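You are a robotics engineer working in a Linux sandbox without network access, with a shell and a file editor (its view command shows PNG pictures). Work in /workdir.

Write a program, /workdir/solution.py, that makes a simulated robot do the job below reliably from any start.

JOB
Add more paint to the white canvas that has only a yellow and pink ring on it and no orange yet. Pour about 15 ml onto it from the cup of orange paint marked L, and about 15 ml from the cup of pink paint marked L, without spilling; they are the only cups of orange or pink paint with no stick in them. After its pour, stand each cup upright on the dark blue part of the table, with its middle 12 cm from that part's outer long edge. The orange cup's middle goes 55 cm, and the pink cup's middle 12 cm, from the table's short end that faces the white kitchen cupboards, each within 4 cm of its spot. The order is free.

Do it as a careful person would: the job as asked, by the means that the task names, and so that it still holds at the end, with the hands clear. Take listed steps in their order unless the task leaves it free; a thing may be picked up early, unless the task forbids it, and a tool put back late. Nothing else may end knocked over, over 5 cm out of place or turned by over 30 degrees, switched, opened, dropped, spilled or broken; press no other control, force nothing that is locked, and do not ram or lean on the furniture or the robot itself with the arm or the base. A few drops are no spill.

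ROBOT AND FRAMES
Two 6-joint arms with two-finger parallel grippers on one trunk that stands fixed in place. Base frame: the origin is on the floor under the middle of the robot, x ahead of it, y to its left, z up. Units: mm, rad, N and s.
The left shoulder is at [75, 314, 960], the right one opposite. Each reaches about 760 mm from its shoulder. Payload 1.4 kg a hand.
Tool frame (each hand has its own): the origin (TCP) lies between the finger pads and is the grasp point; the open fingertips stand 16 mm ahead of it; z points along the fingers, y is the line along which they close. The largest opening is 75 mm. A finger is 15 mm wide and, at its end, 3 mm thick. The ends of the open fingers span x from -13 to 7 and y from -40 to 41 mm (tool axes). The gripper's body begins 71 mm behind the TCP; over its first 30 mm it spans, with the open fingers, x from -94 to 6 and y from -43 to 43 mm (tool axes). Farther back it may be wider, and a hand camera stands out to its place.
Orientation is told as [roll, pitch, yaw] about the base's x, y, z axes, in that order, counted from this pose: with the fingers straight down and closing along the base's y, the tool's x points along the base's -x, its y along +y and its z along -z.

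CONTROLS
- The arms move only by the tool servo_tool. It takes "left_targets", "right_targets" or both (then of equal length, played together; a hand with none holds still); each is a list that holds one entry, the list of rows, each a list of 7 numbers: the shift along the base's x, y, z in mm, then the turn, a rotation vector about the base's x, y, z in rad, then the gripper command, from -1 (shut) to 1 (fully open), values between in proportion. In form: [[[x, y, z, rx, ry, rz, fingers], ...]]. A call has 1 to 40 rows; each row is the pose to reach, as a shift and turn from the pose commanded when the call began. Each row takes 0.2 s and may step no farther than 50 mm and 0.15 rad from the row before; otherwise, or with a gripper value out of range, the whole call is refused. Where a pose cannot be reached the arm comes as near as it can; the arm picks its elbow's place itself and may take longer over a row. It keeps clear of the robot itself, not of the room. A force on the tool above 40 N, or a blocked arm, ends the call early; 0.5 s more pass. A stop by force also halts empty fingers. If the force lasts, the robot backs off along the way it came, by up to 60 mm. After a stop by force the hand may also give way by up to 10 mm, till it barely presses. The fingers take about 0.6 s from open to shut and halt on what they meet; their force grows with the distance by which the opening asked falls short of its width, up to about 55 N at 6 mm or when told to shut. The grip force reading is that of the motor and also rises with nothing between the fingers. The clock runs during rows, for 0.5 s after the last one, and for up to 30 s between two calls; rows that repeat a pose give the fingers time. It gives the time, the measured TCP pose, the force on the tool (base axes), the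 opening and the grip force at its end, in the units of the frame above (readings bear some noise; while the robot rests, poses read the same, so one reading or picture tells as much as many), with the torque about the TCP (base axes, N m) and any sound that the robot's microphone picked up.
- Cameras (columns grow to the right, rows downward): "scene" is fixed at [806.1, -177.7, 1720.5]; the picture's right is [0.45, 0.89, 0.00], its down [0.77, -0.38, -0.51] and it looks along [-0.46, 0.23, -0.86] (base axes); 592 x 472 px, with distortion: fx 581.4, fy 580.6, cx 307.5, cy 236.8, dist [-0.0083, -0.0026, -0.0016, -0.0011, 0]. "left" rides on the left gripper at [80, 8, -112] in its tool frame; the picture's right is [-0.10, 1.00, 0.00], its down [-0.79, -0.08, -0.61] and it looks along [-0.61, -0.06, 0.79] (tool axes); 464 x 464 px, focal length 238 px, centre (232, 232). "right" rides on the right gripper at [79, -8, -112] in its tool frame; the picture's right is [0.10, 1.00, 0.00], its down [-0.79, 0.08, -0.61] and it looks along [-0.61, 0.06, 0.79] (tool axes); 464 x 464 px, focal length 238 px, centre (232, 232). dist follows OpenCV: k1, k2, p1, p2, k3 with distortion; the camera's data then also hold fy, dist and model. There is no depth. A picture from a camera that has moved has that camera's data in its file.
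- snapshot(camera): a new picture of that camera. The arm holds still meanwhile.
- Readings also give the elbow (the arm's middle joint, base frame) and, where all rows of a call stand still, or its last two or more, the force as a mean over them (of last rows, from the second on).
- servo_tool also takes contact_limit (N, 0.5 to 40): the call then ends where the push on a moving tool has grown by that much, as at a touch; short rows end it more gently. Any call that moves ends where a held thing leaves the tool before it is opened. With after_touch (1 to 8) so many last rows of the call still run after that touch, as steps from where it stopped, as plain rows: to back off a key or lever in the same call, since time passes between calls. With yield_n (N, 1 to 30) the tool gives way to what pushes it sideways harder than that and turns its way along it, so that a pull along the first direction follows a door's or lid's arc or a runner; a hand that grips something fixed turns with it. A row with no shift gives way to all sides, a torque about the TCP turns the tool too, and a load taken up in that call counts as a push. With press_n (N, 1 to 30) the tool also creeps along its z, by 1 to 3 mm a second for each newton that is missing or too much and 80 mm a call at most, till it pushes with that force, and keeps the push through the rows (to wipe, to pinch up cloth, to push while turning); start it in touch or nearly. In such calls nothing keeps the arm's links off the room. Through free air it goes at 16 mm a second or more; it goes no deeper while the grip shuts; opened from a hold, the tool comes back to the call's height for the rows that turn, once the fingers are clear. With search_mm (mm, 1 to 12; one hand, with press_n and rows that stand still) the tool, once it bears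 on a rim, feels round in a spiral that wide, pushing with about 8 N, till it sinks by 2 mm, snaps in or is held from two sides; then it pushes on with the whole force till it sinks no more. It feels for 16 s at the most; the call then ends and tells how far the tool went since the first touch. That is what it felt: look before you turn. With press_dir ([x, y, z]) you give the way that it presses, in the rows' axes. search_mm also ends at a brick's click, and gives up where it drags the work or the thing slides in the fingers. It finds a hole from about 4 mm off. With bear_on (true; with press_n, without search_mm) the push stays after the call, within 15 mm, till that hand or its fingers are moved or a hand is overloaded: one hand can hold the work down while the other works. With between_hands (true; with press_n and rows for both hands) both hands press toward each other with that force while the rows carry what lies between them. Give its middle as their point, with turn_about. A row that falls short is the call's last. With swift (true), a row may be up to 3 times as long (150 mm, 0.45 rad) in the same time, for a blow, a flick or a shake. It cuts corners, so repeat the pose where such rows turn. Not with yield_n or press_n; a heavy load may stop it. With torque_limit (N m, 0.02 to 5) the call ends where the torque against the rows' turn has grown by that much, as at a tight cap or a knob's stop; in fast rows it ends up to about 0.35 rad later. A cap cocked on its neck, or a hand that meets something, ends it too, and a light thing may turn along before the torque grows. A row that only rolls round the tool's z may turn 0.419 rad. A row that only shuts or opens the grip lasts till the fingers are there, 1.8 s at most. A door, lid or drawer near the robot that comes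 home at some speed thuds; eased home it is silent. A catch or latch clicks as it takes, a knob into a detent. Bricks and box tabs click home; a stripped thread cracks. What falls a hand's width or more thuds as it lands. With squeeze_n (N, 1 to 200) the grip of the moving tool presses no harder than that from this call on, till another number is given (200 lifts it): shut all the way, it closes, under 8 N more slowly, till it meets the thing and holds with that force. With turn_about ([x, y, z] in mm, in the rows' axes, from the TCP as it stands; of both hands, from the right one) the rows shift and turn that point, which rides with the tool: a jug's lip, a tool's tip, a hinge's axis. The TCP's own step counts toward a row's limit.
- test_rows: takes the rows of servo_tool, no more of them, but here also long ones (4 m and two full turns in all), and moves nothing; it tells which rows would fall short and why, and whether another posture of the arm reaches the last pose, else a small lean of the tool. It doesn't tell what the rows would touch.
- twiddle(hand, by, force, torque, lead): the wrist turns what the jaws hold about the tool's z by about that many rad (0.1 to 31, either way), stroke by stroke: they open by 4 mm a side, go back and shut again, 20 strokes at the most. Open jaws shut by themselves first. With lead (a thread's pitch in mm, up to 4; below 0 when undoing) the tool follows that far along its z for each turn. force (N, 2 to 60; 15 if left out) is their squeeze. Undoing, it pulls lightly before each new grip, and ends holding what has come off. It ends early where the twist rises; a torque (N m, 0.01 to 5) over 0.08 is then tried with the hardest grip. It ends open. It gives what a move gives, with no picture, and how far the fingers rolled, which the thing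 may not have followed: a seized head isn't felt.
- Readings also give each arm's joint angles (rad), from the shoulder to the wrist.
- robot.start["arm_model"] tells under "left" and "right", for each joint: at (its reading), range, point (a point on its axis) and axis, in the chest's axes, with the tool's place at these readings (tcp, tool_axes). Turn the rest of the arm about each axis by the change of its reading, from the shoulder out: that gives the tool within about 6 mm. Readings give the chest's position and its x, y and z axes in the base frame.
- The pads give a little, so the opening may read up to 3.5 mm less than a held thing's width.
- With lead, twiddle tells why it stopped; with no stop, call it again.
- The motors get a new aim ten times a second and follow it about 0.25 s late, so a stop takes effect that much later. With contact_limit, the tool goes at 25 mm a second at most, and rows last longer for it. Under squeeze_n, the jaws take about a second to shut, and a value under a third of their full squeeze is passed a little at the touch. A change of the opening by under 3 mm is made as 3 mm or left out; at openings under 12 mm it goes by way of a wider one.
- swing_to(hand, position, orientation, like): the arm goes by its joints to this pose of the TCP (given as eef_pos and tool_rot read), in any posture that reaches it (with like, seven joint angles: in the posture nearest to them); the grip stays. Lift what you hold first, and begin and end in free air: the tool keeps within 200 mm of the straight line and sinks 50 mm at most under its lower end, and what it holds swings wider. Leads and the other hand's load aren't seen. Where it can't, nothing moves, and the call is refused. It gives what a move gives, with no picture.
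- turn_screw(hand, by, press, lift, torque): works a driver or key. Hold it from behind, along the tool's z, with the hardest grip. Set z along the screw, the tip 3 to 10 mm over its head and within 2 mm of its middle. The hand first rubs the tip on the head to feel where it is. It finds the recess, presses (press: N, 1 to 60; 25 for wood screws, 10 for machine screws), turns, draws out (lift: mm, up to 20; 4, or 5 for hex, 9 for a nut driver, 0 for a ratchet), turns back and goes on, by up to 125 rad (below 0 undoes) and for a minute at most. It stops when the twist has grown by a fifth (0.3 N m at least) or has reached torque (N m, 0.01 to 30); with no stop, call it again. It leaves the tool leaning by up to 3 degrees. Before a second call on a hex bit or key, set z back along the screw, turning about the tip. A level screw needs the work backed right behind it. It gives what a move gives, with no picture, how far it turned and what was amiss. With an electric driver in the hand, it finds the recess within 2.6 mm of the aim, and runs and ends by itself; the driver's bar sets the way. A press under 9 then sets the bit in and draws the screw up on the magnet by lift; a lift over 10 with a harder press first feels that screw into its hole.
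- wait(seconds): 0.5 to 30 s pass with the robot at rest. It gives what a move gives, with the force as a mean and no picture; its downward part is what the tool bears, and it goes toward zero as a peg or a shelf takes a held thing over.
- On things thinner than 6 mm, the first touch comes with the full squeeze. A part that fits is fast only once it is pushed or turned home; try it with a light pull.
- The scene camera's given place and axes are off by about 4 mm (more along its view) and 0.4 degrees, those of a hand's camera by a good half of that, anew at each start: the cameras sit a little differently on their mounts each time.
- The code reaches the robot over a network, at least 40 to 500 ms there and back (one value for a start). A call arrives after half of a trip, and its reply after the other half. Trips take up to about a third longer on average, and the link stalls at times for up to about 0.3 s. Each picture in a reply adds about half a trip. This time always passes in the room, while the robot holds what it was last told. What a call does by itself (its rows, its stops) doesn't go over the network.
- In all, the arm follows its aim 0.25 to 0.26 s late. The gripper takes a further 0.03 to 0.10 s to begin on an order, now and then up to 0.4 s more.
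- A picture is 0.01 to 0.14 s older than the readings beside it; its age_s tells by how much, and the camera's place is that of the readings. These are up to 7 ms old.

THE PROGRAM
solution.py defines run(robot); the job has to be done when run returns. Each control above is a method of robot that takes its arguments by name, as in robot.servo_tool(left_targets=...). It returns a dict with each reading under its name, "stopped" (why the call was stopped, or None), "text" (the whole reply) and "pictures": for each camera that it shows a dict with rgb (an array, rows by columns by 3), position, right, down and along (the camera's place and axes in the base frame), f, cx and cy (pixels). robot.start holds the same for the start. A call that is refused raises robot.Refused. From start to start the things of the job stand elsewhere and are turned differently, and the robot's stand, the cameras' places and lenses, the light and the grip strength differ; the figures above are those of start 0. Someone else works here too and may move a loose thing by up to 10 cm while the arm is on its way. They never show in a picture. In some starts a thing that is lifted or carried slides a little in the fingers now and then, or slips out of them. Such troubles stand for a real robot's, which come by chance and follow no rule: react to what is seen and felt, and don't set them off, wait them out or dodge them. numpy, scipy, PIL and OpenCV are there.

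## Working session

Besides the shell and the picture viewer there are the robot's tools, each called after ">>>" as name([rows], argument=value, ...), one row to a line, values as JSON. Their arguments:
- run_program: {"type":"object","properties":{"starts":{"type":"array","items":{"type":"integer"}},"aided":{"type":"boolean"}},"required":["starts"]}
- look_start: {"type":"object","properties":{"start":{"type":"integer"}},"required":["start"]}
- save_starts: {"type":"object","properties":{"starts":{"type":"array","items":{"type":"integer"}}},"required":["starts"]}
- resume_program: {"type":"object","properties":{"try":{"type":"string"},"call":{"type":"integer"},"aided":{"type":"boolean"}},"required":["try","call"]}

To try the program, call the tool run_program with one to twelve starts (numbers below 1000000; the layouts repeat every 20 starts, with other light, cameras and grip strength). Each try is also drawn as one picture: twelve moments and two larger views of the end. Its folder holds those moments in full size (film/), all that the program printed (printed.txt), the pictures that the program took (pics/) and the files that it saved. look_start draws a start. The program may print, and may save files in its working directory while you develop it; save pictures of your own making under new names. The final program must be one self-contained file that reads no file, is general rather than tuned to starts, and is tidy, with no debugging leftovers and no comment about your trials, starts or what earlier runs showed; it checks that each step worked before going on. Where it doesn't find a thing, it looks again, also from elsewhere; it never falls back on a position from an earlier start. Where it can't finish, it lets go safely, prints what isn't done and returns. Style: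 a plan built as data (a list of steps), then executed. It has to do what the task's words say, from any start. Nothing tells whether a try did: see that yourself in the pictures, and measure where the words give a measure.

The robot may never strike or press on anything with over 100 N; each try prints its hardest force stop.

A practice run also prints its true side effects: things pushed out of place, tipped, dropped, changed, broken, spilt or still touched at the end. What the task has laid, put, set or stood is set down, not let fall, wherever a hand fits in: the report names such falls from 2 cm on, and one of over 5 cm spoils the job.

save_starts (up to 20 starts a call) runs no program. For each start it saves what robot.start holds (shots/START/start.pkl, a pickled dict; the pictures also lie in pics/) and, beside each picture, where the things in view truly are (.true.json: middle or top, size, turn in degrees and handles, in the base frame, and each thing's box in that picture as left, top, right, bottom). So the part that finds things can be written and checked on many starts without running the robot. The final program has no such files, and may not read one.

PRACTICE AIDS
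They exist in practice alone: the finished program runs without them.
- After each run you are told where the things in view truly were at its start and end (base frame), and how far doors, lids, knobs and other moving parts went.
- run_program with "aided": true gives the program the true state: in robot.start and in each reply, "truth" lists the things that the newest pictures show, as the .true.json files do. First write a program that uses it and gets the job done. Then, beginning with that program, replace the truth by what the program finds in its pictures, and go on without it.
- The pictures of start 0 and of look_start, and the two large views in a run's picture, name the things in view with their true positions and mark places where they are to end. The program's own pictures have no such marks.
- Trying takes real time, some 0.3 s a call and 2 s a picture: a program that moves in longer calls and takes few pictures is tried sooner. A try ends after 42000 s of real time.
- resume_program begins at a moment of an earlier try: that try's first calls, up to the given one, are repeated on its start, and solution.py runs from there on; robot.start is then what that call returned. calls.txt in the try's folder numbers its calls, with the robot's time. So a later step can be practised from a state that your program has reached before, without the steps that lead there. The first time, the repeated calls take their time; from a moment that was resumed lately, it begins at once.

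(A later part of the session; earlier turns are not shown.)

```bash
cd /workdir; python3 -c "
import pickle, json, numpy as np
for s in range(20):
    d=pickle.load(open(f'shots/{s}/start.pkl','rb'))
    t=json.load(open(f'shots/{s}/pics/000_scene.true.json'))['things']
    p=d['pictures']['scene']
    print(s,'L',d['left_eef_pos'],'R',d['right_eef_pos'],'cam',p['position'],p['f'])
    for x in t:
        if 'centre' not in x: print('   ??',x); continue
        print('    ',x['name'][:12],x['centre'],x['yaw'],x['foot_top_z'],'box' in x)
"
```

```text
0 L [295.5, 568.7, 888.4] R [396.9, -301.2, 884.6] cam [ 806.1 -177.7 1720.5] 581.4
     paint cup [477.0, 344.0, 835.0] -130.0 [800.0, 870.0] True
     ring pattern [435.0, 79.0, 809.0] -71.0 [800.0, 819.0] True
     paint cup [500.0, -218.0, 835.0] 141.0 [800.0, 870.0] True
     paint cup [722.0, -228.0, 837.0] -90.0 [802.0, 872.0] False
     paint cup [728.0, -163.0, 837.0] -90.0 [802.0, 872.0] False
     paint cup [720.0, -77.0, 837.0] -90.0 [802.0, 872.0] True
     orange-tippe [725.0, -61.0, 856.0] -108.0 [806.0, 905.0] True
1 L [393.9, 299.4, 889.1] R [397.7, -302.7, 884.7] cam [1001.1  156.6 1455.3] 649.3
     paint cup [506.0, 137.0, 835.0] 155.0 [800.0, 870.0] True
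     ring pattern [454.0, -39.0, 809.0] 91.0 [800.0, 819.0] True
     paint cup [492.0, -241.0, 835.0] -146.0 [800.0, 870.0] True
     paint cup [728.0, -263.0, 837.0] -90.0 [802.0, 872.0] True
     yellow-tippe [735.0, -248.0, 856.0] -114.0 [806.0, 905.0] True
     paint cup [721.0, 203.0, 837.0] -90.0 [802.0, 872.0] False
     paint cup [720.0, -177.0, 837.0] -90.0 [802.0, 872.0] True
     orange-tippe [725.0, -161.0, 856.0] -108.0 [806.0, 905.0] True
     paint cup [723.0, 136.0, 837.0] -90.0 [802.0, 872.0] False
     paint cup [756.0, 458.0, 837.0] -90.0 [802.0, 872.0] False
     paint cup [747.0, 530.0, 837.0] -90.0 [802.0, 872.0] False
     orange-tippe [760.0, 537.0, 854.0] -150.0 [806.0, 902.0] False
2 L [398.9, 299.4, 885.3] R [397.2, -297.6, 884.3] cam [ 869.  -269.3 1579.8] 525.6
     paint cup [579.0, 236.0, 835.0] -9.0 [800.0, 870.0] True
     ring pattern [471.0, 40.0, 808.0] -101.0 [800.0, 817.0] True
   ?? {'name': 'pouring table', 'top': [796.0, 284.0, 800.0], 'size': [1220.0, 922.0], 'yaw': -90.0}
     paint cup [580.0, -195.0, 835.0] 34.0 [800.0, 870.0] True
     pink-tipped  [758.0, 189.0, 854.0] -12.0 [806.0, 902.0] True
     paint cup [771.0, 253.0, 837.0] -90.0 [802.0, 872.0] True
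     orange-tippe [784.0, 323.0, 856.0] 99.0 [806.0, 905.0] True
     paint cup [781.0, 339.0, 837.0] -90.0 [802.0, 872.0] True
     paint cup [773.0, 186.0, 837.0] -90.0 [802.0, 872.0] True
     paint cup [778.0, 441.0, 837.0] -90.0 [802.0, 872.0] False
     paint cup [770.0, -127.0, 837.0] -90.0 [802.0, 872.0] True
     pink-tipped  [790.0, 428.0, 856.0] 132.0 [806.0, 905.0] False
     orange-tippe [775.0, -111.0, 856.0] -108.0 [806.0, 905.0] True
     yellow-tippe [794.0, 499.0, 854.0] 36.0 [806.0, 902.0] False
3 L [328.8, 534.4, 888.0] R [398.7, -297.4, 884.4] cam [ 720.5  571.6 1748.2] 600.4
     paint cup [531.0, 330.0, 835.0] -165.0 [800.0, 870.0] True
     ring pattern [454.0, -49.0, 808.0] 97.0 [800.0, 817.0] True
     paint cup [588.0, -278.0, 835.0] 177.0 [800.0, 870.0] True
     paint cup [772.0, -278.0, 837.0] -90.0 [802.0, 872.0] True
     pink-tipped  [786.0, -275.0, 854.0] -168.0 [806.0, 902.0] True
     paint cup [778.0, -213.0, 837.0] -90.0 [802.0, 872.0] True
     yellow-tippe [785.0, -198.0, 856.0] -114.0 [806.0, 905.0] True
     paint cup [770.0, -127.0, 837.0] -90.0 [802.0, 872.0] True
     orange-tippe [775.0, -111.0, 856.0] -108.0 [806.0, 905.0] True
4 L [319.3, 546.6, 887.7] R [396.6, -299.8, 884.2] cam [1085.7  156.5 1442.1] 649.3
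     paint cup [492.0, 294.0, 835.0] 82.0 [800.0, 870.0] True
     ring pattern [383.0, -11.0, 809.0] 74.0 [800.0, 819.0] True
     paint cup [467.0, -193.0, 835.0] 8.0 [800.0, 870.0] True
     paint cup [672.0, -278.0, 837.0] -90.0 [802.0, 872.0] True
     paint cup [678.0, -213.0, 837.0] -90.0 [802.0, 872.0] True
     yellow-tippe [685.0, -198.0, 856.0] -114.0 [806.0, 905.0] True
     paint cup [670.0, -127.0, 837.0] -90.0 [802.0, 872.0] True
     orange-tippe [675.0, -111.0, 856.0] -108.0 [806.0, 905.0] True
     plastic tumb [681.0, 660.0, 838.0] -90.0 [802.0, 875.0] False
     paint cup [681.0, 339.0, 837.0] -90.0 [802.0, 872.0] False
     orange-tippe [684.0, 323.0, 856.0] 99.0 [806.0, 905.0] False
     paper cup [775.0, -63.0, 831.0] -90.0 [802.0, 859.0] False
5 L [329.4, 534.3, 887.5] R [398.7, -297.7, 884.3] cam [1128.5  319.1 1552.7] 649.3
     paint cup [523.0, 281.0, 835.0] -2.0 [800.0, 870.0] True
     ring pattern [443.0, -27.0, 808.0] 97.0 [800.0, 817.0] True
     paint cup [587.0, -257.0, 835.0] -65.0 [800.0, 870.0] True
     paint cup [772.0, -278.0, 837.0] -90.0 [802.0, 872.0] True
     pink-tipped  [786.0, -275.0, 854.0] -168.0 [806.0, 902.0] True
     paint cup [778.0, -213.0, 837.0] -90.0 [802.0, 872.0] True
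     yellow-tippe [785.0, -198.0, 856.0] -114.0 [806.0, 905.0] True
     paint cup [770.0, -127.0, 837.0] -90.0 [802.0, 872.0] True
     orange-tippe [775.0, -111.0, 856.0] -108.0 [806.0, 905.0] True
6 L [327.6, 536.5, 886.3] R [397.1, -297.6, 884.4] cam [ 937.5  708.6 1452.6] 649.3
     paint cup [519.0, 295.0, 835.0] -126.0 [800.0, 870.0] True
     ring pattern [456.0, -3.0, 810.0] 37.0 [800.0, 819.0] True
   ?? {'name': 'pouring table', 'top': [746.0, 284.0, 800.0], 'size': [1220.0, 922.0], 'yaw': -90.0}
     paint cup [547.0, -277.0, 835.0] 6.0 [800.0, 870.0] True
     paint cup [722.0, -278.0, 837.0] -90.0 [802.0, 872.0] True
     pink-tipped  [736.0, -275.0, 854.0] -168.0 [806.0, 902.0] True
     paint cup [728.0, -213.0, 837.0] -90.0 [802.0, 872.0] True
     yellow-tippe [735.0, -198.0, 856.0] -114.0 [806.0, 905.0] True
     paint cup [720.0, -127.0, 837.0] -90.0 [802.0, 872.0] True
     orange-tippe [725.0, -111.0, 856.0] -108.0 [806.0, 905.0] True
7 L [294.4, 567.7, 888.1] R [397.7, -303.2, 884.2] cam [ 583.2  684.7 1656. ] 612.6
     paint cup [480.0, 308.0, 835.0] -68.0 [800.0, 870.0] True
     ring pattern [363.0, 86.0, 808.0] 89.0 [800.0, 817.0] True
     paint cup [429.0, -218.0, 835.0] -122.0 [800.0, 870.0] True
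     paint cup [672.0, -228.0, 837.0] -90.0 [802.0, 872.0] True
     pink-tipped  [686.0, -225.0, 854.0] -168.0 [806.0, 902.0] True
     paint cup [678.0, -163.0, 837.0] -90.0 [802.0, 872.0] True
     yellow-tippe [685.0, -148.0, 856.0] -114.0 [806.0, 905.0] True
     paint cup [670.0, -77.0, 837.0] -90.0 [802.0, 872.0] True
     orange-tippe [675.0, -61.0, 856.0] -108.0 [806.0, 905.0] True
     paper cup [794.0, -251.0, 831.0] -90.0 [802.0, 859.0] True
     plastic tumb [681.0, 710.0, 838.0] -90.0 [802.0, 875.0] False
     orange-tippe [684.0, 373.0, 856.0] 99.0 [806.0, 905.0] False
     paper cup [782.0, -78.0, 831.0] -80.0 [802.0, 859.0] True
8 L [298.4, 564.4, 888.0] R [396.9, -301.0, 884.7] cam [ 837.8 -228.8 1639.5] 553.4
     paint cup [496.0, 364.0, 835.0] -174.0 [800.0, 870.0] True
     ring pattern [396.0, 9.0, 809.0] -98.0 [800.0, 819.0] True
   ?? {'name': 'pouring table', 'top': [696.0, 334.0, 800.0], 'size': [1220.0, 922.0], 'yaw': -90.0}
     paint cup [475.0, -218.0, 835.0] -175.0 [800.0, 870.0] True
     paint cup [672.0, -228.0, 837.0] -90.0 [802.0, 872.0] False
     paint cup [678.0, -163.0, 837.0] -90.0 [802.0, 872.0] True
     yellow-tippe [685.0, -148.0, 856.0] -114.0 [806.0, 905.0] False
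     paint cup [670.0, -77.0, 837.0] -90.0 [802.0, 872.0] True
     orange-tippe [675.0, -61.0, 856.0] -108.0 [806.0, 905.0] True
     paint cup [678.0, 491.0, 837.0] -90.0 [802.0, 872.0] True
     plastic tumb [681.0, 710.0, 838.0] -90.0 [802.0, 875.0] False
     paint cup [681.0, 389.0, 837.0] -90.0 [802.0, 872.0] True
     orange-tippe [684.0, 373.0, 856.0] 99.0 [806.0, 905.0] True
     paper cup [782.0, -78.0, 831.0] -80.0 [802.0, 859.0] False
9 L [397.6, 300.0, 885.2] R [397.3, -299.6, 884.2] cam [ 951.   110.7 1579.2] 622.4
     paint cup [477.0, 257.0, 835.0] 67.0 [800.0, 870.0] True
     ring pattern [434.0, 23.0, 808.0] 172.0 [800.0, 817.0] True
     paint cup [576.0, -222.0, 835.0] -153.0 [800.0, 870.0] True
     paint cup [722.0, -278.0, 837.0] -90.0 [802.0, 872.0] True
     paint cup [728.0, -213.0, 837.0] -90.0 [802.0, 872.0] True
     paint cup [728.0, 441.0, 837.0] -90.0 [802.0, 872.0] False
     pink-tipped  [740.0, 428.0, 856.0] 132.0 [806.0, 905.0] False
     paint cup [720.0, -127.0, 837.0] -90.0 [802.0, 872.0] True
     orange-tippe [725.0, -111.0, 856.0] -108.0 [806.0, 905.0] False
     yellow-tippe [744.0, 499.0, 854.0] 36.0 [806.0, 902.0] False
     paint cup [756.0, 508.0, 837.0] -90.0 [802.0, 872.0] False
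     paint cup [732.0, 50.0, 837.0] -90.0 [802.0, 872.0] False
     yellow-tippe [744.0, 58.0, 854.0] -147.0 [806.0, 903.0] False
     paper cup [814.0, 159.0, 831.0] -75.0 [802.0, 859.0] False
10 L [293.3, 573.1, 888.1] R [397.3, -302.4, 884.5] cam [ 530.8  903.4 1455.9] 649.3
     paint cup [506.0, 348.0, 835.0] 92.0 [800.0, 870.0] True
     ring pattern [414.0, 27.0, 808.0] -73.0 [800.0, 817.0] True
     paint cup [639.0, -110.0, 837.0] 168.0 [802.0, 872.0] True
     paint cup [722.0, -228.0, 837.0] -90.0 [802.0, 872.0] True
     pink-tipped  [736.0, -225.0, 854.0] -168.0 [806.0, 902.0] True
     paint cup [728.0, -163.0, 837.0] -90.0 [802.0, 872.0] True
     yellow-tippe [735.0, -148.0, 856.0] -114.0 [806.0, 905.0] True
     paint cup [720.0, -77.0, 837.0] -90.0 [802.0, 872.0] True
     orange-tippe [725.0, -61.0, 856.0] -108.0 [806.0, 905.0] True
11 L [397.1, 299.4, 885.0] R [394.4, -299.6, 884.5] cam [ 899.4 -396.  1516.7] 533.9
     paint cup [637.0, 165.0, 837.0] -178.0 [802.0, 872.0] True
     ring pattern [407.0, 73.0, 808.0] -72.0 [800.0, 817.0] True
   ?? {'name': 'pouring table', 'top': [746.0, 334.0, 800.0], 'size': [1220.0, 922.0], 'yaw': -90.0}
     paint cup [576.0, -180.0, 835.0] -145.0 [800.0, 870.0] True
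     pink-tipped  [708.0, 239.0, 854.0] -12.0 [806.0, 902.0] True
     paint cup [721.0, 303.0, 837.0] -90.0 [802.0, 872.0] True
     paint cup [723.0, 236.0, 837.0] -90.0 [802.0, 872.0] True
     paint cup [722.0, -228.0, 837.0] -90.0 [802.0, 872.0] True
     orange-tippe [734.0, 373.0, 856.0] 99.0 [806.0, 905.0] True
     paint cup [731.0, 389.0, 837.0] -90.0 [802.0, 872.0] True
     paint cup [728.0, -163.0, 837.0] -90.0 [802.0, 872.0] True
     yellow-tippe [735.0, -148.0, 856.0] -114.0 [806.0, 905.0] True
     paint cup [728.0, 491.0, 837.0] -90.0 [802.0, 872.0] True
     pink-tipped  [740.0, 478.0, 856.0] 132.0 [806.0, 905.0] False
     paint cup [732.0, 100.0, 837.0] -90.0 [802.0, 872.0] True
     yellow-tippe [744.0, 108.0, 854.0] -147.0 [806.0, 903.0] True
12 L [290.5, 568.5, 891.6] R [398.7, -300.6, 884.7] cam [1036.7 -118.3 1502.5] 609.4
     paint cup [412.0, 365.0, 835.0] 36.0 [800.0, 870.0] True
     ring pattern [367.0, 46.0, 808.0] 156.0 [800.0, 817.0] True
   ?? {'name': 'pouring table', 'top': [696.0, 334.0, 800.0], 'size': [1220.0, 922.0], 'yaw': -90.0}
     paint cup [508.0, -218.0, 835.0] 177.0 [800.0, 870.0] True
     paint cup [672.0, -228.0, 837.0] -90.0 [802.0, 872.0] False
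     paint cup [678.0, -163.0, 837.0] -90.0 [802.0, 872.0] True
     yellow-tippe [685.0, -148.0, 856.0] -114.0 [806.0, 905.0] False
     paint cup [670.0, -77.0, 837.0] -90.0 [802.0, 872.0] True
     orange-tippe [675.0, -61.0, 856.0] -108.0 [806.0, 905.0] True
     paint cup [678.0, 491.0, 837.0] -90.0 [802.0, 872.0] False
     paint cup [706.0, 558.0, 837.0] -90.0 [802.0, 872.0] False
     paint cup [681.0, 389.0, 837.0] -90.0 [802.0, 872.0] True
     paper cup [782.0, -78.0, 831.0] -80.0 [802.0, 859.0] False
13 L [325.4, 537.2, 888.9] R [397.5, -299.6, 884.4] cam [ 280.1  685.4 1735.7] 648.0
     paint cup [421.0, 277.0, 835.0] -70.0 [800.0, 870.0] True
     ring pattern [382.0, -9.0, 808.0] -5.0 [800.0, 817.0] True
     paint cup [529.0, -243.0, 835.0] -163.0 [800.0, 870.0] True
     paint cup [672.0, -278.0, 837.0] -90.0 [802.0, 872.0] True
     pink-tipped  [686.0, -275.0, 854.0] -168.0 [806.0, 902.0] True
     paint cup [678.0, -213.0, 837.0] -90.0 [802.0, 872.0] True
     yellow-tippe [685.0, -198.0, 856.0] -114.0 [806.0, 905.0] True
     paint cup [670.0, -127.0, 837.0] -90.0 [802.0, 872.0] True
     orange-tippe [675.0, -111.0, 856.0] -108.0 [806.0, 905.0] True
     paint cup [678.0, 441.0, 837.0] -90.0 [802.0, 872.0] False
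     paper cup [794.0, -301.0, 831.0] -90.0 [802.0, 859.0] True
     paint cup [681.0, 339.0, 837.0] -90.0 [802.0, 872.0] True
     paper cup [782.0, -128.0, 831.0] -80.0 [802.0, 859.0] True
     orange-tippe [684.0, 323.0, 856.0] 99.0 [806.0, 905.0] True
     paper cup [775.0, -63.0, 831.0] -90.0 [802.0, 859.0] True
14 L [319.9, 548.5, 887.7] R [397.3, -297.3, 884.3] cam [ 615.2  556.2 1703.7] 598.2
     paint cup [465.0, 279.0, 835.0] 112.0 [800.0, 870.0] True
     ring pattern [376.0, 20.0, 808.0] 88.0 [800.0, 817.0] True
     paint cup [456.0, -205.0, 835.0] 72.0 [800.0, 870.0] True
     paint cup [672.0, -278.0, 837.0] -90.0 [802.0, 872.0] True
     pink-tipped  [686.0, -275.0, 854.0] -168.0 [806.0, 902.0] True
     paint cup [678.0, -213.0, 837.0] -90.0 [802.0, 872.0] True
     yellow-tippe [685.0, -198.0, 856.0] -114.0 [806.0, 905.0] True
     paint cup [670.0, -127.0, 837.0] -90.0 [802.0, 872.0] True
     orange-tippe [675.0, -111.0, 856.0] -108.0 [806.0, 905.0] True
     plastic tumb [681.0, 660.0, 838.0] -90.0 [802.0, 875.0] False
     orange-tippe [710.0, 587.0, 854.0] -150.0 [806.0, 902.0] False
     paint cup [681.0, 339.0, 837.0] -90.0 [802.0, 872.0] False
     orange-tippe [684.0, 323.0, 856.0] 99.0 [806.0, 905.0] False
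     paper cup [782.0, -128.0, 831.0] -80.0 [802.0, 859.0] True
     paper cup [775.0, -63.0, 831.0] -90.0 [802.0, 859.0] True
15 L [290.1, 569.3, 886.9] R [397.0, -300.7, 884.6] cam [1014.4  745.2 1824.8] 649.3
     paint cup [382.0, 327.0, 835.0] 180.0 [800.0, 870.0] True
     ring pattern [366.0, 47.0, 810.0] 158.0 [800.0, 819.0] True
   ?? {'name': 'pouring table', 'top': [646.0, 334.0, 800.0], 'size': [1220.0, 922.0], 'yaw': -90.0}
     paint cup [440.0, -204.0, 835.0] -167.0 [800.0, 870.0] True
     paint cup [622.0, -228.0, 837.0] -90.0 [802.0, 872.0] True
     pink-tipped  [636.0, -225.0, 854.0] -168.0 [806.0, 902.0] True
     paint cup [628.0, -163.0, 837.0] -90.0 [802.0, 872.0] True
     yellow-tippe [635.0, -148.0, 856.0] -114.0 [806.0, 905.0] True
     paint cup [620.0, -77.0, 837.0] -90.0 [802.0, 872.0] True
     orange-tippe [625.0, -61.0, 856.0] -108.0 [806.0, 905.0] True
     paper cup [744.0, -251.0, 831.0] -90.0 [802.0, 859.0] False
     plastic tumb [631.0, 710.0, 838.0] -90.0 [802.0, 875.0] False
     paint cup [631.0, 389.0, 837.0] -90.0 [802.0, 872.0] True
     orange-tippe [634.0, 373.0, 856.0] 99.0 [806.0, 905.0] True
     paper cup [732.0, -78.0, 831.0] -80.0 [802.0, 859.0] True
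     paint cup [621.0, 303.0, 837.0] -90.0 [802.0, 872.0] True
16 L [398.2, 298.8, 885.7] R [398.5, -299.2, 884.6] cam [ 960.  -312.9 1437.9] 570.5
     paint cup [574.0, 235.0, 835.0] -15.0 [800.0, 870.0] True
     ring pattern [451.0, -11.0, 808.0] 73.0 [800.0, 817.0] True
     paint cup [542.0, -208.0, 835.0] -99.0 [800.0, 870.0] True
     pink-tipped  [758.0, 189.0, 854.0] -12.0 [806.0, 902.0] True
     paint cup [771.0, 253.0, 837.0] -90.0 [802.0, 872.0] True
     paint cup [773.0, 186.0, 837.0] -90.0 [802.0, 872.0] True
     paint cup [778.0, 441.0, 837.0] -90.0 [802.0, 872.0] False
     paint cup [770.0, -127.0, 837.0] -90.0 [802.0, 872.0] False
     orange-tippe [775.0, -111.0, 856.0] -108.0 [806.0, 905.0] False
     yellow-tippe [794.0, 499.0, 854.0] 36.0 [806.0, 902.0] False
17 L [393.6, 300.7, 889.7] R [397.9, -299.8, 884.6] cam [1137.8  167.9 1896.5] 649.3
     paint cup [476.0, 255.0, 835.0] -6.0 [800.0, 870.0] True
     ring pattern [450.0, -82.0, 808.0] 98.0 [800.0, 817.0] True
   ?? {'name': 'pouring table', 'top': [746.0, 234.0, 800.0], 'size': [1220.0, 922.0], 'yaw': -90.0}
     paint cup [534.0, -298.0, 835.0] -152.0 [800.0, 870.0] True
     paint cup [722.0, -328.0, 837.0] -90.0 [802.0, 872.0] True
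     paint cup [728.0, -263.0, 837.0] -90.0 [802.0, 872.0] True
     pink-tipped  [736.0, -325.0, 854.0] -168.0 [806.0, 902.0] True
     yellow-tippe [735.0, -248.0, 856.0] -114.0 [806.0, 905.0] True
     paint cup [731.0, 289.0, 837.0] -90.0 [802.0, 872.0] True
     orange-tippe [734.0, 273.0, 856.0] 99.0 [806.0, 905.0] True
     paint cup [721.0, 203.0, 837.0] -90.0 [802.0, 872.0] True
     paint cup [720.0, -177.0, 837.0] -90.0 [802.0, 872.0] True
     paint cup [728.0, 391.0, 837.0] -90.0 [802.0, 872.0] True
     pink-tipped  [708.0, 139.0, 854.0] -12.0 [806.0, 902.0] True
     orange-tippe [725.0, -161.0, 856.0] -108.0 [806.0, 905.0] True
     paint cup [723.0, 136.0, 837.0] -90.0 [802.0, 872.0] True
18 L [396.6, 300.6, 884.8] R [397.2, -297.5, 884.2] cam [ 865.7 -283.6 1590.9] 557.6
     paint cup [577.0, 285.0, 835.0] 96.0 [800.0, 870.0] True
     ring pattern [489.0, 5.0, 808.0] 90.0 [800.0, 817.0] True
   ?? {'name': 'pouring table', 'top': [796.0, 284.0, 800.0], 'size': [1220.0, 922.0], 'yaw': -90.0}
     paint cup [557.0, -211.0, 835.0] 90.0 [800.0, 870.0] True
     pink-tipped  [758.0, 189.0, 854.0] -12.0 [806.0, 902.0] True
     paint cup [771.0, 253.0, 837.0] -90.0 [802.0, 872.0] True
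     orange-tippe [784.0, 323.0, 856.0] 99.0 [806.0, 905.0] True
     paint cup [781.0, 339.0, 837.0] -90.0 [802.0, 872.0] True
     paint cup [778.0, -213.0, 837.0] -90.0 [802.0, 872.0] False
     paint cup [773.0, 186.0, 837.0] -90.0 [802.0, 872.0] True
     paint cup [770.0, -127.0, 837.0] -90.0 [802.0, 872.0] True
     orange-tippe [775.0, -111.0, 856.0] -108.0 [806.0, 905.0] True
     yellow-tippe [794.0, 499.0, 854.0] 36.0 [806.0, 902.0] False
19 L [298.7, 562.9, 887.9] R [398.3, -299.2, 884.9] cam [1124.1  402.9 1436.1] 494.2
     paint cup [477.0, 308.0, 835.0] 12.0 [800.0, 870.0] True
     ring pattern [423.0, 56.0, 808.0] 97.0 [800.0, 817.0] True
     paint cup [582.0, -193.0, 835.0] 93.0 [800.0, 870.0] True
     paint cup [722.0, -228.0, 837.0] -90.0 [802.0, 872.0] True
     pink-tipped  [736.0, -225.0, 854.0] -168.0 [806.0, 902.0] True
     paint cup [728.0, -163.0, 837.0] -90.0 [802.0, 872.0] True
     yellow-tippe [735.0, -148.0, 856.0] -114.0 [806.0, 905.0] True
     paint cup [720.0, -77.0, 837.0] -90.0 [802.0, 872.0] True
     orange-tippe [725.0, -61.0, 856.0] -108.0 [806.0, 905.0] True
```

>>> look_start(start=10)

```text
time: 0.0
left_eef_pos: [293.3, 573.1, 888.1]
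left_tool_rot: [0.019, -0.007, 0.0]
left_wrist_force: [0.5, -0.7, -0.4]
left_ft_torque: [0.0, 0.01, -0.02]
left_width: 75.1
left_finger_force: 0.1
left_joint angles: [-0.773, 0.478, 0.0, 1.597, 1.049, 1.58, -0.773]
left_elbow: [160.8, 399.0, 1193.9]
right_eef_pos: [397.3, -302.4, 884.5]
right_tool_rot: [-0.005, 0.0, 0.0]
right_wrist_force: [-1.2, 0.3, -0.4]
right_ft_torque: [0.01, -0.02, -0.01]
right_width: 75.1
right_finger_force: 0.0
right_joint angles: [-0.005, 0.468, 0.0, 1.628, 1.045, 1.576, -0.003]
right_elbow: [198.9, -300.9, 1196.0]
chest position: [0.1, 0.2, 960.0]
chest axes: [[1.0, 0.0, 0.0], [0.0, 1.0, 0.0], [0.0, 0.0, 1.0]]
pictures: runs/002_start10/pics/000_scene.png, runs/002_start10/pics/000_right.png, runs/002_start10/pics/000_left.png
```

View /workdir/runs/002_start10/pics/000_scene.png

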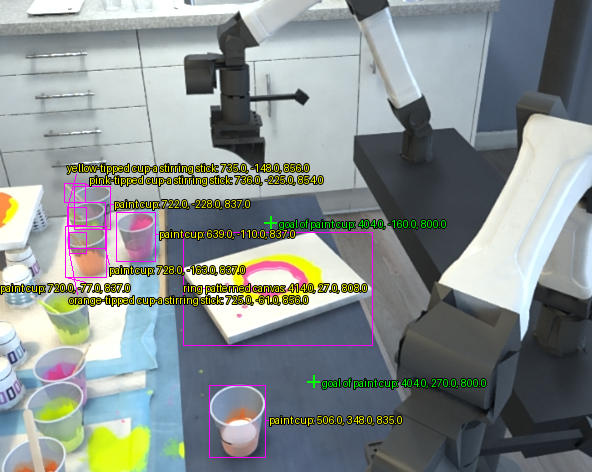

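```bash
cd /workdir; ls -R runs; python3 -c "
import pickle, numpy as np, cv2, json
ims=[]
for s in range(20):
    d=pickle.load(open(f'shots/{s}/start.pkl','rb'))
    t=json.load(open(f'shots/{s}/pics/000_scene.true.json'))['things']
    im=d['pictures']['scene']['rgb'][:,:,::-1].copy()
    im=cv2.copyMakeBorder(im,60,60,60,60,0)
    cups=[x for x in t if x['name']=='paint cup'][:2]
    for c in cups:
        b=c['box']; u=(b[0]+b[2])//2+60; v=(b[1]+b[3])//2+60
        cr=cv2.resize(im[v-45:v+45,u-45:u+45],None,fx=2.4,fy=2.4,interpolation=cv2.INTER_CUBIC)
        cv2.putText(cr,str(s),(5,20),0,0.7,(0,255,0),2)
        ims.append(cr)
cv2.imwrite('w/cups.png',np.vstack([np.hstack(ims[i:i+8]) for i in range(0,40,8)]))
"
```

```text
runs:
002_start10

runs/002_start10:
pics

runs/002_start10/pics:
000_left.json
000_left.png
000_right.json
000_right.png
000_scene.json
000_scene.png
```

View /workdir/w/cups.png

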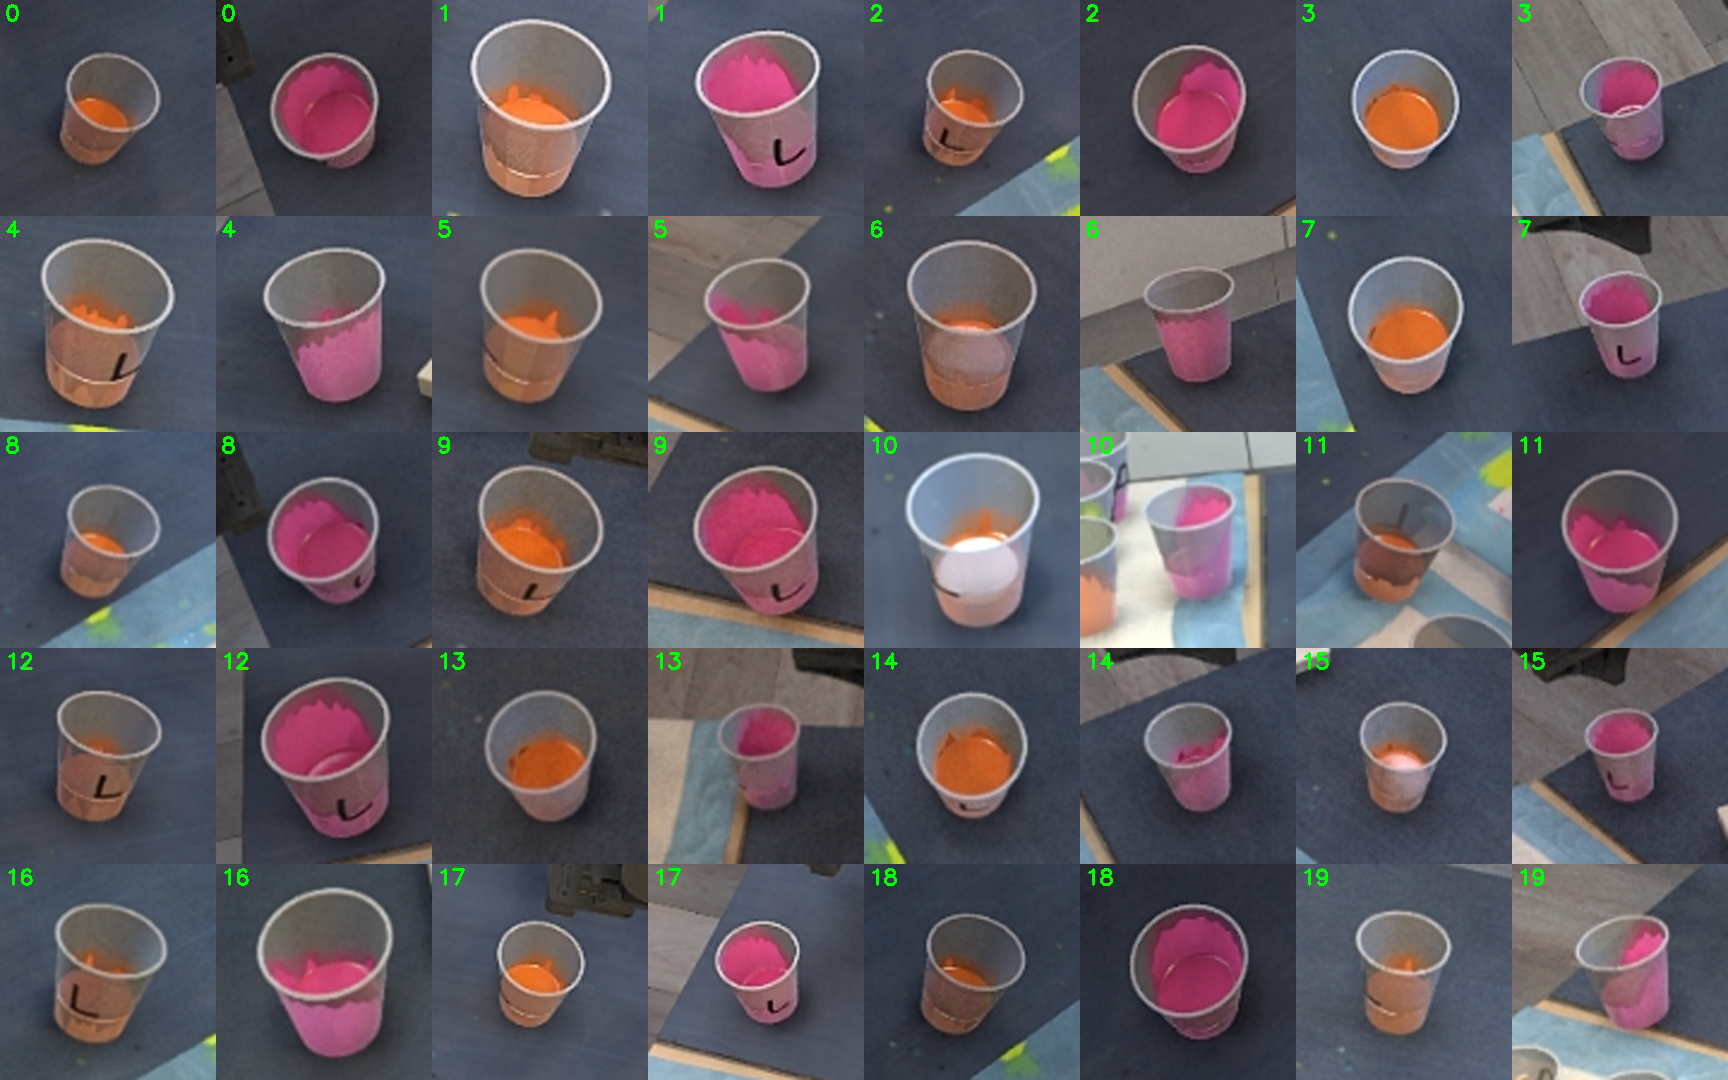

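```bash
cd /workdir; cat > w/kin.py <<'EOF'
import numpy as np, pickle
from scipy.spatial.transform import Rotation as Rot
from scipy.optimize import least_squares
R0=np.diag([-1.,1,-1])
IDX=[0,1,3,4,5,6]
class Arm:
    def __init__(s,m,chest=(0,0,960)):
        s.at=np.array(m['at']); s.rng=np.array(m['range']); s.pt=np.array(m['point'])+chest; s.ax=np.array(m['axis'])
        s.tcp=np.array(m['tcp'])+chest; s.R=np.array(m['tool_axes']).T
    def fk(s,q,pts=False):
        R=np.eye(3); t=np.zeros(3); P=[]
        for i in IDX:
            P.append(R@s.pt[i]+t)
            Ri=Rot.from_rotvec(s.ax[i]/np.linalg.norm(s.ax[i])*(q[i]-s.at[i])).as_matrix()
            t=t+R@(s.pt[i]-Ri@s.pt[i]); R=R@Ri
        if pts: return R@s.tcp+t,R@s.R,P
        return R@s.tcp+t,R@s.R
    def ik(s,p,R,q0=None):
        q=np.array(s.at if q0 is None else q0,float)
        def f(x):
            q[IDX]=x; pp,RR=s.fk(q)
            return np.r_[pp-p,200*Rot.from_matrix(RR@R.T).as_rotvec()]
        r=least_squares(f,np.clip(q[IDX],s.rng[IDX,0]+1e-3,s.rng[IDX,1]-1e-3),bounds=(s.rng[IDX,0],s.rng[IDX,1]))
        q[IDX]=r.x
        return q,np.linalg.norm(r.fun),min((r.x-s.rng[IDX,0]).min(),(s.rng[IDX,1]-r.x).min())
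def rz(a): return Rot.from_rotvec([0,0,a]).as_matrix()
def ry(a): return Rot.from_rotvec([0,a,0]).as_matrix()
def rx(a): return Rot.from_rotvec([a,0,0]).as_matrix()
def side(yaw,phi): return rz(yaw)@ry(-phi)@R0
d=pickle.load(open('/workdir/shots/0/start.pkl','rb'))
arms={h:Arm(d['arm_model'][h]) for h in('left','right')}
EOF
cat > w/t1.py <<'EOF'
from kin import *
np.set_printoptions(precision=2,suppress=True,linewidth=150)
A=arms['right']
print(A.R, Rot.from_euler('xyz',d['right_tool_rot']).as_matrix()@R0)
print(arms['left'].R, Rot.from_euler('xyz',d['left_tool_rot']).as_matrix()@R0)
for phi in (30,40,50):
  for p in [(305,-160),(305,-260),(455,-160),(430,-218),(640,-110),(590,-280)]:
    yaw=np.arctan2(p[1]+300,p[0]-60)
    q,e,m=A.ik(np.array([*p,845]),side(yaw,np.radians(phi)))
    print(phi,p,q[IDX],round(e,1),round(m,2))
print('pour')
for phi in (30,45,55):
 for c in [(365,86),(490,-80),(366,-20),(490,60)]:
  yaw=np.arctan2(c[1]+300,c[0]-60)
  for name,dirn in (('fwd',0),('fl',45),('left',90),('fr',-45),('right',-90)):
    best=[]
    for dy in (-40,-20,0,20,40):
      q=None; worst=9; em=0
      for th in (0,30,60,90):
        y=yaw+np.radians(dy)
        ax=rz(y+np.radians(dirn))@[0,1,0]
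        Rt=Rot.from_rotvec(ax*np.radians(th)).as_matrix()
        R=Rt@side(y,np.radians(phi))
        lip=Rt@(rz(y+np.radians(dirn))@[31,0,30])
        p=np.array([*c,819+max(40,100-th)])-lip
        q,e,m=A.ik(p,R,q); worst=min(worst,m); em=max(em,e)
      best.append(f'{worst:.2f}/{em:.0f}')
    print(phi,c,name,best)
EOF
cd w; python3 t1.py
```

```text
[[-1.   -0.01  0.  ]
 [-0.01  1.   -0.01]
 [ 0.   -0.01 -1.  ]] [[-1.   -0.01  0.  ]
 [-0.01  1.   -0.01]
 [ 0.   -0.01 -1.  ]]
[[-1.   -0.    0.  ]
 [-0.    1.    0.02]
 [-0.    0.02 -1.  ]] [[-1.   -0.    0.  ]
 [-0.    1.    0.02]
 [-0.    0.02 -1.  ]]
30 (305, -160) [ 0.52 -0.09  2.53  0.18  1.57 -0.  ] 0.0 0.53
30 (305, -260) [ 0.16 -0.24  2.65  0.21  1.57 -0.  ] 0.0 0.41
30 (455, -160) [ 0.34  0.39  1.96  0.27  1.57 -0.  ] 0.0 1.1
30 (430, -218) [ 0.22  0.26  2.14  0.22  1.57 -0.  ] 0.0 0.91
30 (640, -110) [0.32 1.35 0.24 1.02 1.57 0.  ] 3.2 0.21
30 (590, -280) [0.04 0.78 1.31 0.52 1.57 0.  ] 0.0 1.02
40 (305, -160) [ 0.52 -0.2   2.71 -0.06  1.57 -0.  ] 0.0 0.35
40 (305, -260) [ 0.16 -0.37  2.81  0.    1.57 -0.  ] 0.0 0.24
40 (455, -160) [ 0.34  0.3   2.17 -0.03  1.57 -0.  ] 0.0 0.89
40 (430, -218) [ 0.22  0.17  2.34 -0.07  1.57 -0.  ] 0.0 0.72
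40 (640, -110) [0.32 1.   1.   0.45 1.57 0.  ] 0.0 0.96
40 (590, -280) [0.04 0.66 1.6  0.18 1.57 0.  ] 0.0 1.36
50 (305, -160) [ 0.52 -0.26  2.88 -0.35  1.57 -0.  ] 0.0 0.18
50 (305, -260) [ 0.16 -0.48  2.98 -0.23  1.57 -0.  ] 0.0 0.07
50 (455, -160) [ 0.34  0.26  2.35 -0.35  1.57 -0.  ] 0.0 0.7
50 (430, -218) [ 0.22  0.13  2.52 -0.39  1.57 -0.  ] 0.0 0.53
50 (640, -110) [0.32 0.87 1.34 0.06 1.57 0.  ] 0.0 1.19
50 (590, -280) [ 0.04  0.6   1.83 -0.16  1.57  0.  ] 0.0 1.23
pour
30 (365, 86) fwd ['0.00/127', '0.00/158', '0.00/171', '0.00/158', '0.00/127']
30 (365, 86) fl ['0.00/176', '0.00/138', '0.00/89', '0.00/35', '0.33/0']
30 (365, 86) left ['0.00/82', '0.00/20', '0.19/0', '0.18/0', '0.05/0']
30 (365, 86) fr ['0.33/0', '0.00/35', '0.00/89', '0.00/138', '0.00/176']
30 (365, 86) right ['0.05/0', '0.18/0', '0.19/0', '0.00/20', '0.00/82']
30 (490, -80) fwd ['0.00/123', '0.00/154', '0.00/166', '0.00/154', '0.00/123']
30 (490, -80) fl ['0.00/172', '0.00/134', '0.00/86', '0.00/32', '0.33/0']
30 (490, -80) left ['0.00/81', '0.00/21', '0.19/0', '0.16/0', '0.02/0']
30 (490, -80) fr ['0.33/0', '0.00/32', '0.00/86', '0.00/134', '0.00/172']
30 (490, -80) right ['0.02/0', '0.16/0', '0.19/0', '0.00/21', '0.00/81']
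30 (366, -20) fwd ['0.00/95', '0.00/122', '0.00/132', '0.00/122', '0.00/95']
30 (366, -20) fl ['0.00/141', '0.00/109', '0.00/65', '0.00/16', '0.33/0']
30 (366, -20) left ['0.00/75', '0.00/24', '0.10/0', '0.00/4', '0.00/17']
30 (366, -20) fr ['0.33/0', '0.00/16', '0.00/65', '0.00/109', '0.00/141']
30 (366, -20) right ['0.00/17', '0.00/4', '0.10/0', '0.00/24', '0.00/75']
30 (490, 60) fwd ['0.00/158', '0.00/192', '0.00/207', '0.00/192', '0.00/158']
30 (490, 60) fl ['0.00/208', '0.00/166', '0.00/114', '0.12/61', '0.21/6']
30 (490, 60) left ['0.00/86', '0.00/19', '0.23/0', '0.41/0', '0.21/7']
30 (490, 60) fr ['0.21/6', '0.12/61', '0.00/114', '0.00/166', '0.00/208']
30 (490, 60) right ['0.21/7', '0.41/0', '0.23/0', '0.00/19', '0.00/86']
45 (365, 86) fwd ['0.00/96', '0.00/119', '0.00/128', '0.00/119', '0.00/96']
45 (365, 86) fl ['0.00/134', '0.00/93', '0.00/44', '0.18/0', '0.54/0']
45 (365, 86) left ['0.00/37', '0.10/0', '0.20/0', '0.06/0', '0.00/4']
45 (365, 86) fr ['0.54/0', '0.18/0', '0.00/44', '0.00/93', '0.00/134']
45 (365, 86) right ['0.00/4', '0.06/0', '0.20/0', '0.10/0', '0.00/37']
45 (490, -80) fwd ['0.00/91', '0.00/115', '0.00/124', '0.00/115', '0.00/91']
45 (490, -80) fl ['0.00/130', '0.00/89', '0.00/41', '0.23/0', '0.54/0']
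45 (490, -80) left ['0.00/37', '0.09/0', '0.17/0', '0.03/0', '0.00/7']
45 (490, -80) fr ['0.54/0', '0.23/0', '0.00/41', '0.00/89', '0.00/130']
45 (490, -80) right ['0.00/7', '0.03/0', '0.17/0', '0.09/0', '0.00/37']
45 (366, -20) fwd ['0.00/61', '0.00/82', '0.00/90', '0.00/82', '0.00/61']
45 (366, -20) fl ['0.00/101', '0.00/64', '0.00/20', '0.42/0', '0.52/0']
45 (366, -20) left ['0.00/38', '0.04/0', '0.00/2', '0.00/15', '0.00/26']
45 (366, -20) fr ['0.52/0', '0.42/0', '0.00/20', '0.00/64', '0.00/101']
45 (366, -20) right ['0.00/26', '0.00/15', '0.00/2', '0.04/0', '0.00/38']
45 (490, 60) fwd ['0.00/129', '0.00/155', '0.00/165', '0.00/155', '0.00/129']
45 (490, 60) fl ['0.00/165', '0.00/122', '0.00/74', '0.19/25', '0.56/0']
45 (490, 60) left ['0.00/37', '0.14/0', '0.42/0', '0.28/0', '0.19/0']
45 (490, 60) fr ['0.56/0', '0.19/25', '0.00/74', '0.00/122', '0.00/165']
45 (490, 60) right ['0.19/0', '0.28/0', '0.42/0', '0.14/0', '0.00/37']
55 (365, 86) fwd ['0.00/74', '0.00/93', '0.00/100', '0.00/93', '0.00/74']
55 (365, 86) fl ['0.00/105', '0.00/63', '0.00/15', '0.59/0', '0.71/0']
55 (365, 86) left ['0.00/9', '0.26/0', '0.11/0', '0.00/1', '0.00/7']
55 (365, 86) fr ['0.71/0', '0.59/0', '0.00/15', '0.00/63', '0.00/105']
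55 (365, 86) right ['0.00/7', '0.00/1', '0.10/0', '0.26/0', '0.00/9']
55 (490, -80) fwd ['0.00/70', '0.00/89', '0.00/95', '0.00/89', '0.00/70']
55 (490, -80) fl ['0.00/101', '0.00/59', '0.00/12', '0.59/0', '0.71/0']
55 (490, -80) left ['0.00/9', '0.24/0', '0.08/0', '0.00/4', '0.00/10']
55 (490, -80) fr ['0.71/0', '0.59/0', '0.00/12', '0.00/59', '0.00/101']
55 (490, -80) right ['0.00/10', '0.00/4', '0.08/0', '0.24/0', '0.00/9']
55 (366, -20) fwd ['0.00/39', '0.00/56', '0.00/62', '0.00/56', '0.00/39']
55 (366, -20) fl ['0.00/73', '0.00/35', '0.13/0', '0.58/0', '0.69/0']
55 (366, -20) left ['0.00/14', '0.03/0', '0.00/10', '0.00/23', '0.00/29']
55 (366, -20) fr ['0.69/0', '0.58/0', '0.13/0', '0.00/35', '0.00/73']
55 (366, -20) right ['0.00/29', '0.00/23', '0.00/10', '0.03/0', '0.00/14']
55 (490, 60) fwd ['0.00/110', '0.00/130', '0.00/137', '0.00/130', '0.00/110']
55 (490, 60) fl ['0.00/137', '0.00/94', '0.07/48', '0.21/3', '0.73/0']
55 (490, 60) left ['0.00/8', '0.31/0', '0.32/0', '0.21/0', '0.16/0']
55 (490, 60) fr ['0.73/0', '0.21/3', '0.07/48', '0.00/94', '0.00/137']
55 (490, 60) right ['0.16/0', '0.21/0', '0.32/0', '0.31/0', '0.00/8']
```

```bash
cd /workdir; python3 -c "
import pickle, numpy as np, cv2, json
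ims=[]
for s,(u,v) in ((13,(245,95)),(10,(250,120)),(6,(185,160)),(1,(100,215))):
    d=pickle.load(open(f'shots/{s}/start.pkl','rb'))
    im=d['pictures']['scene']['rgb'][:,:,::-1].copy()
    cr=im[v-75:v+75,u-75:u+75].astype(float)/255
    cr=(cr**0.55*255).astype(np.uint8)
    ims.append(cv2.resize(cr,None,fx=3,fy=3,interpolation=cv2.INTER_CUBIC))
a=np.hstack(ims)
ims=[]
for s,c in ((0,'left'),(9,'left'),(9,'right'),(16,'right')):
    d=pickle.load(open(f'shots/{s}/start.pkl','rb'))
    im=d['pictures'][c]['rgb'][:,:,::-1].astype(float)/255
    ims.append(cv2.resize((im**0.8*255).astype(np.uint8),(450,450)))
cv2.imwrite('w/a.png',np.vstack([a,np.hstack(ims)]))
"
```

```text
(no output)
```

View /workdir/w/a.png

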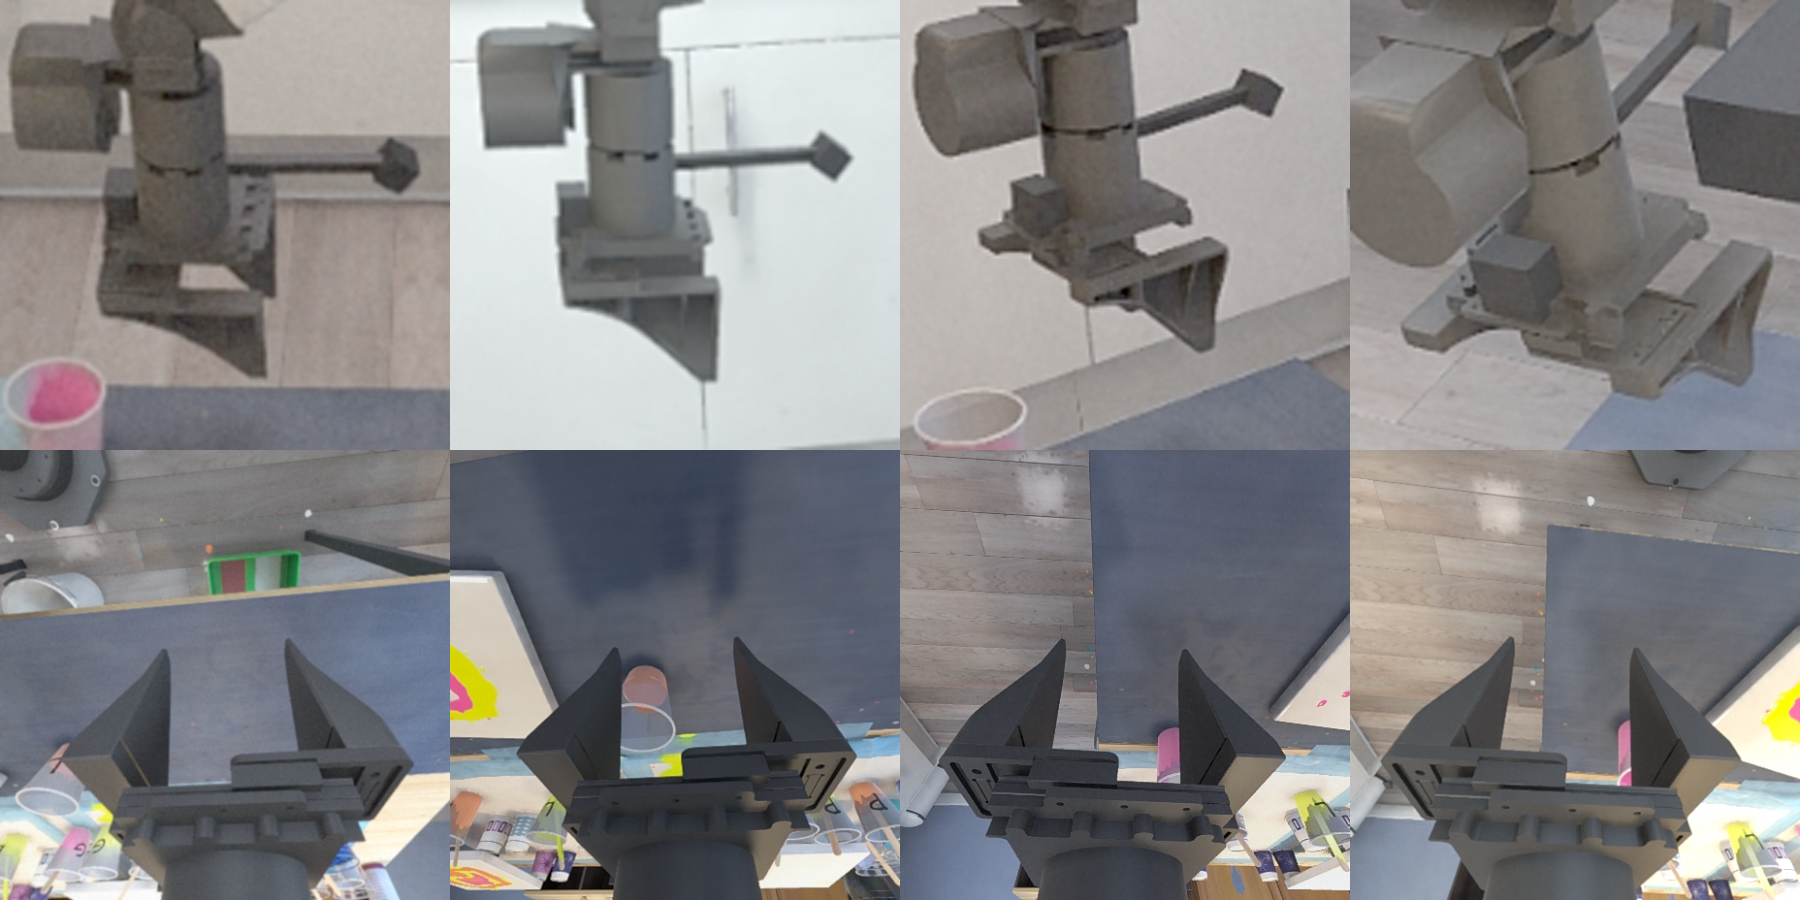

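```bash
cd /workdir; cat > w/devlib.py <<'EOF'
import numpy as np, cv2, pickle, time
from scipy.spatial.transform import Rotation as Rot
np.set_printoptions(precision=3,suppress=True,linewidth=160)
R0=np.diag([-1.,1,-1])
def rv(v): return Rot.from_rotvec(v).as_matrix()
def rz(a): return rv([0,0,a])
def ry(a): return rv([0,a,0])
def side(yaw,phi): return rz(yaw)@ry(-np.radians(phi))@R0
BASE={'left':np.array([60,300.]),'right':np.array([60,-300.])}
def radial(h,p): d=np.array(p[:2])-BASE[h]; return np.arctan2(d[1],d[0])
class Dev:
    def __init__(s,robot,grip=1):
        s.r=robot; s.last=robot.start; s.grip={'left':grip,'right':grip}; s.log=[]
    def pose(s,h):
        return np.array(s.last[h+'_eef_pos']),Rot.from_euler('xyz',s.last[h+'_tool_rot']).as_matrix()@R0
    def rows(s,h,p,R,v=30,w=0.1):
        p0,R0_=s.pose(h); d=np.array(p)-p0; r=Rot.from_matrix(R@R0_.T).as_rotvec()
        n=int(min(38,max(1,np.ceil(max(np.linalg.norm(d)/v,np.linalg.norm(r)/w)))))
        return [[*(d*k/n),*(r*k/n),s.grip[h]] for k in list(range(1,n+1))+[n]]
    def servo(s,h,rows,**kw):
        s.last=s.r.servo_tool(**{h+'_targets':[[[float(x) for x in r] for r in rows]]},**kw)
        if s.last['stopped']: print('STOPPED',s.last['stopped'])
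        return s.last
    def go(s,h,p,R,v=30,w=0.1,**kw):
        s.servo(h,s.rows(h,p,R,v,w),**kw)
        pp,RR=s.pose(h)
        print(h,'t',s.last['time'],'err',pp-p,np.degrees(Rot.from_matrix(RR@R.T).as_rotvec()),'F',s.last[h+'_wrist_force'],'w',s.last[h+'_width'],s.last[h+'_finger_force'],'q',s.last[h+'_joint angles'],list(s.last['pictures']))
    def snap(s,c,tag=''):
        r=s.r.snapshot(camera=c)
        s.log.append((tag,c,r,{k:v for k,v in s.last.items() if k!='pictures'}))
        return r
    def save(s): pickle.dump(s.log,open('log.pkl','wb'))
def things(r):
    t=r['truth']
    return t['things'] if isinstance(t,dict) else t
EOF
cat > w/e1.py <<'EOF'
def run(robot):
    D=Dev(robot)
    print(robot.start['truth'])
    T=things(robot.start)
    cups=[np.array(t['centre']) for t in T if t['name']=='paint cup'][:2]
    cups={'left':max(cups,key=lambda c:c[1]),'right':min(cups,key=lambda c:c[1])}
    for h in ('right','left'):
        p,R=D.pose(h); D.go(h,p+[0,0,80],R)
        print(D.last['text']); print(D.last.keys())
        c=cups[h]; y=radial(h,c); f=rz(y)@[1,0,0]
        D.go(h,c+f*10+[0,0,120],side(y,0)); r=D.snap(h,'top'); print(r.keys(),r['text'])
        D.go(h,c+[0,0,130],side(y,25)); D.snap(h,'mid')
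        D.go(h,c+[0,0,90],side(y,50)); D.snap(h,'pre'); D.snap('scene','pre')
        D.go(h,c+[0,0,62],side(y,50)); D.snap(h,'pre2')
    D.save()
EOF
cat w/devlib.py w/e1.py > solution.py
```

```text
(no output)
```

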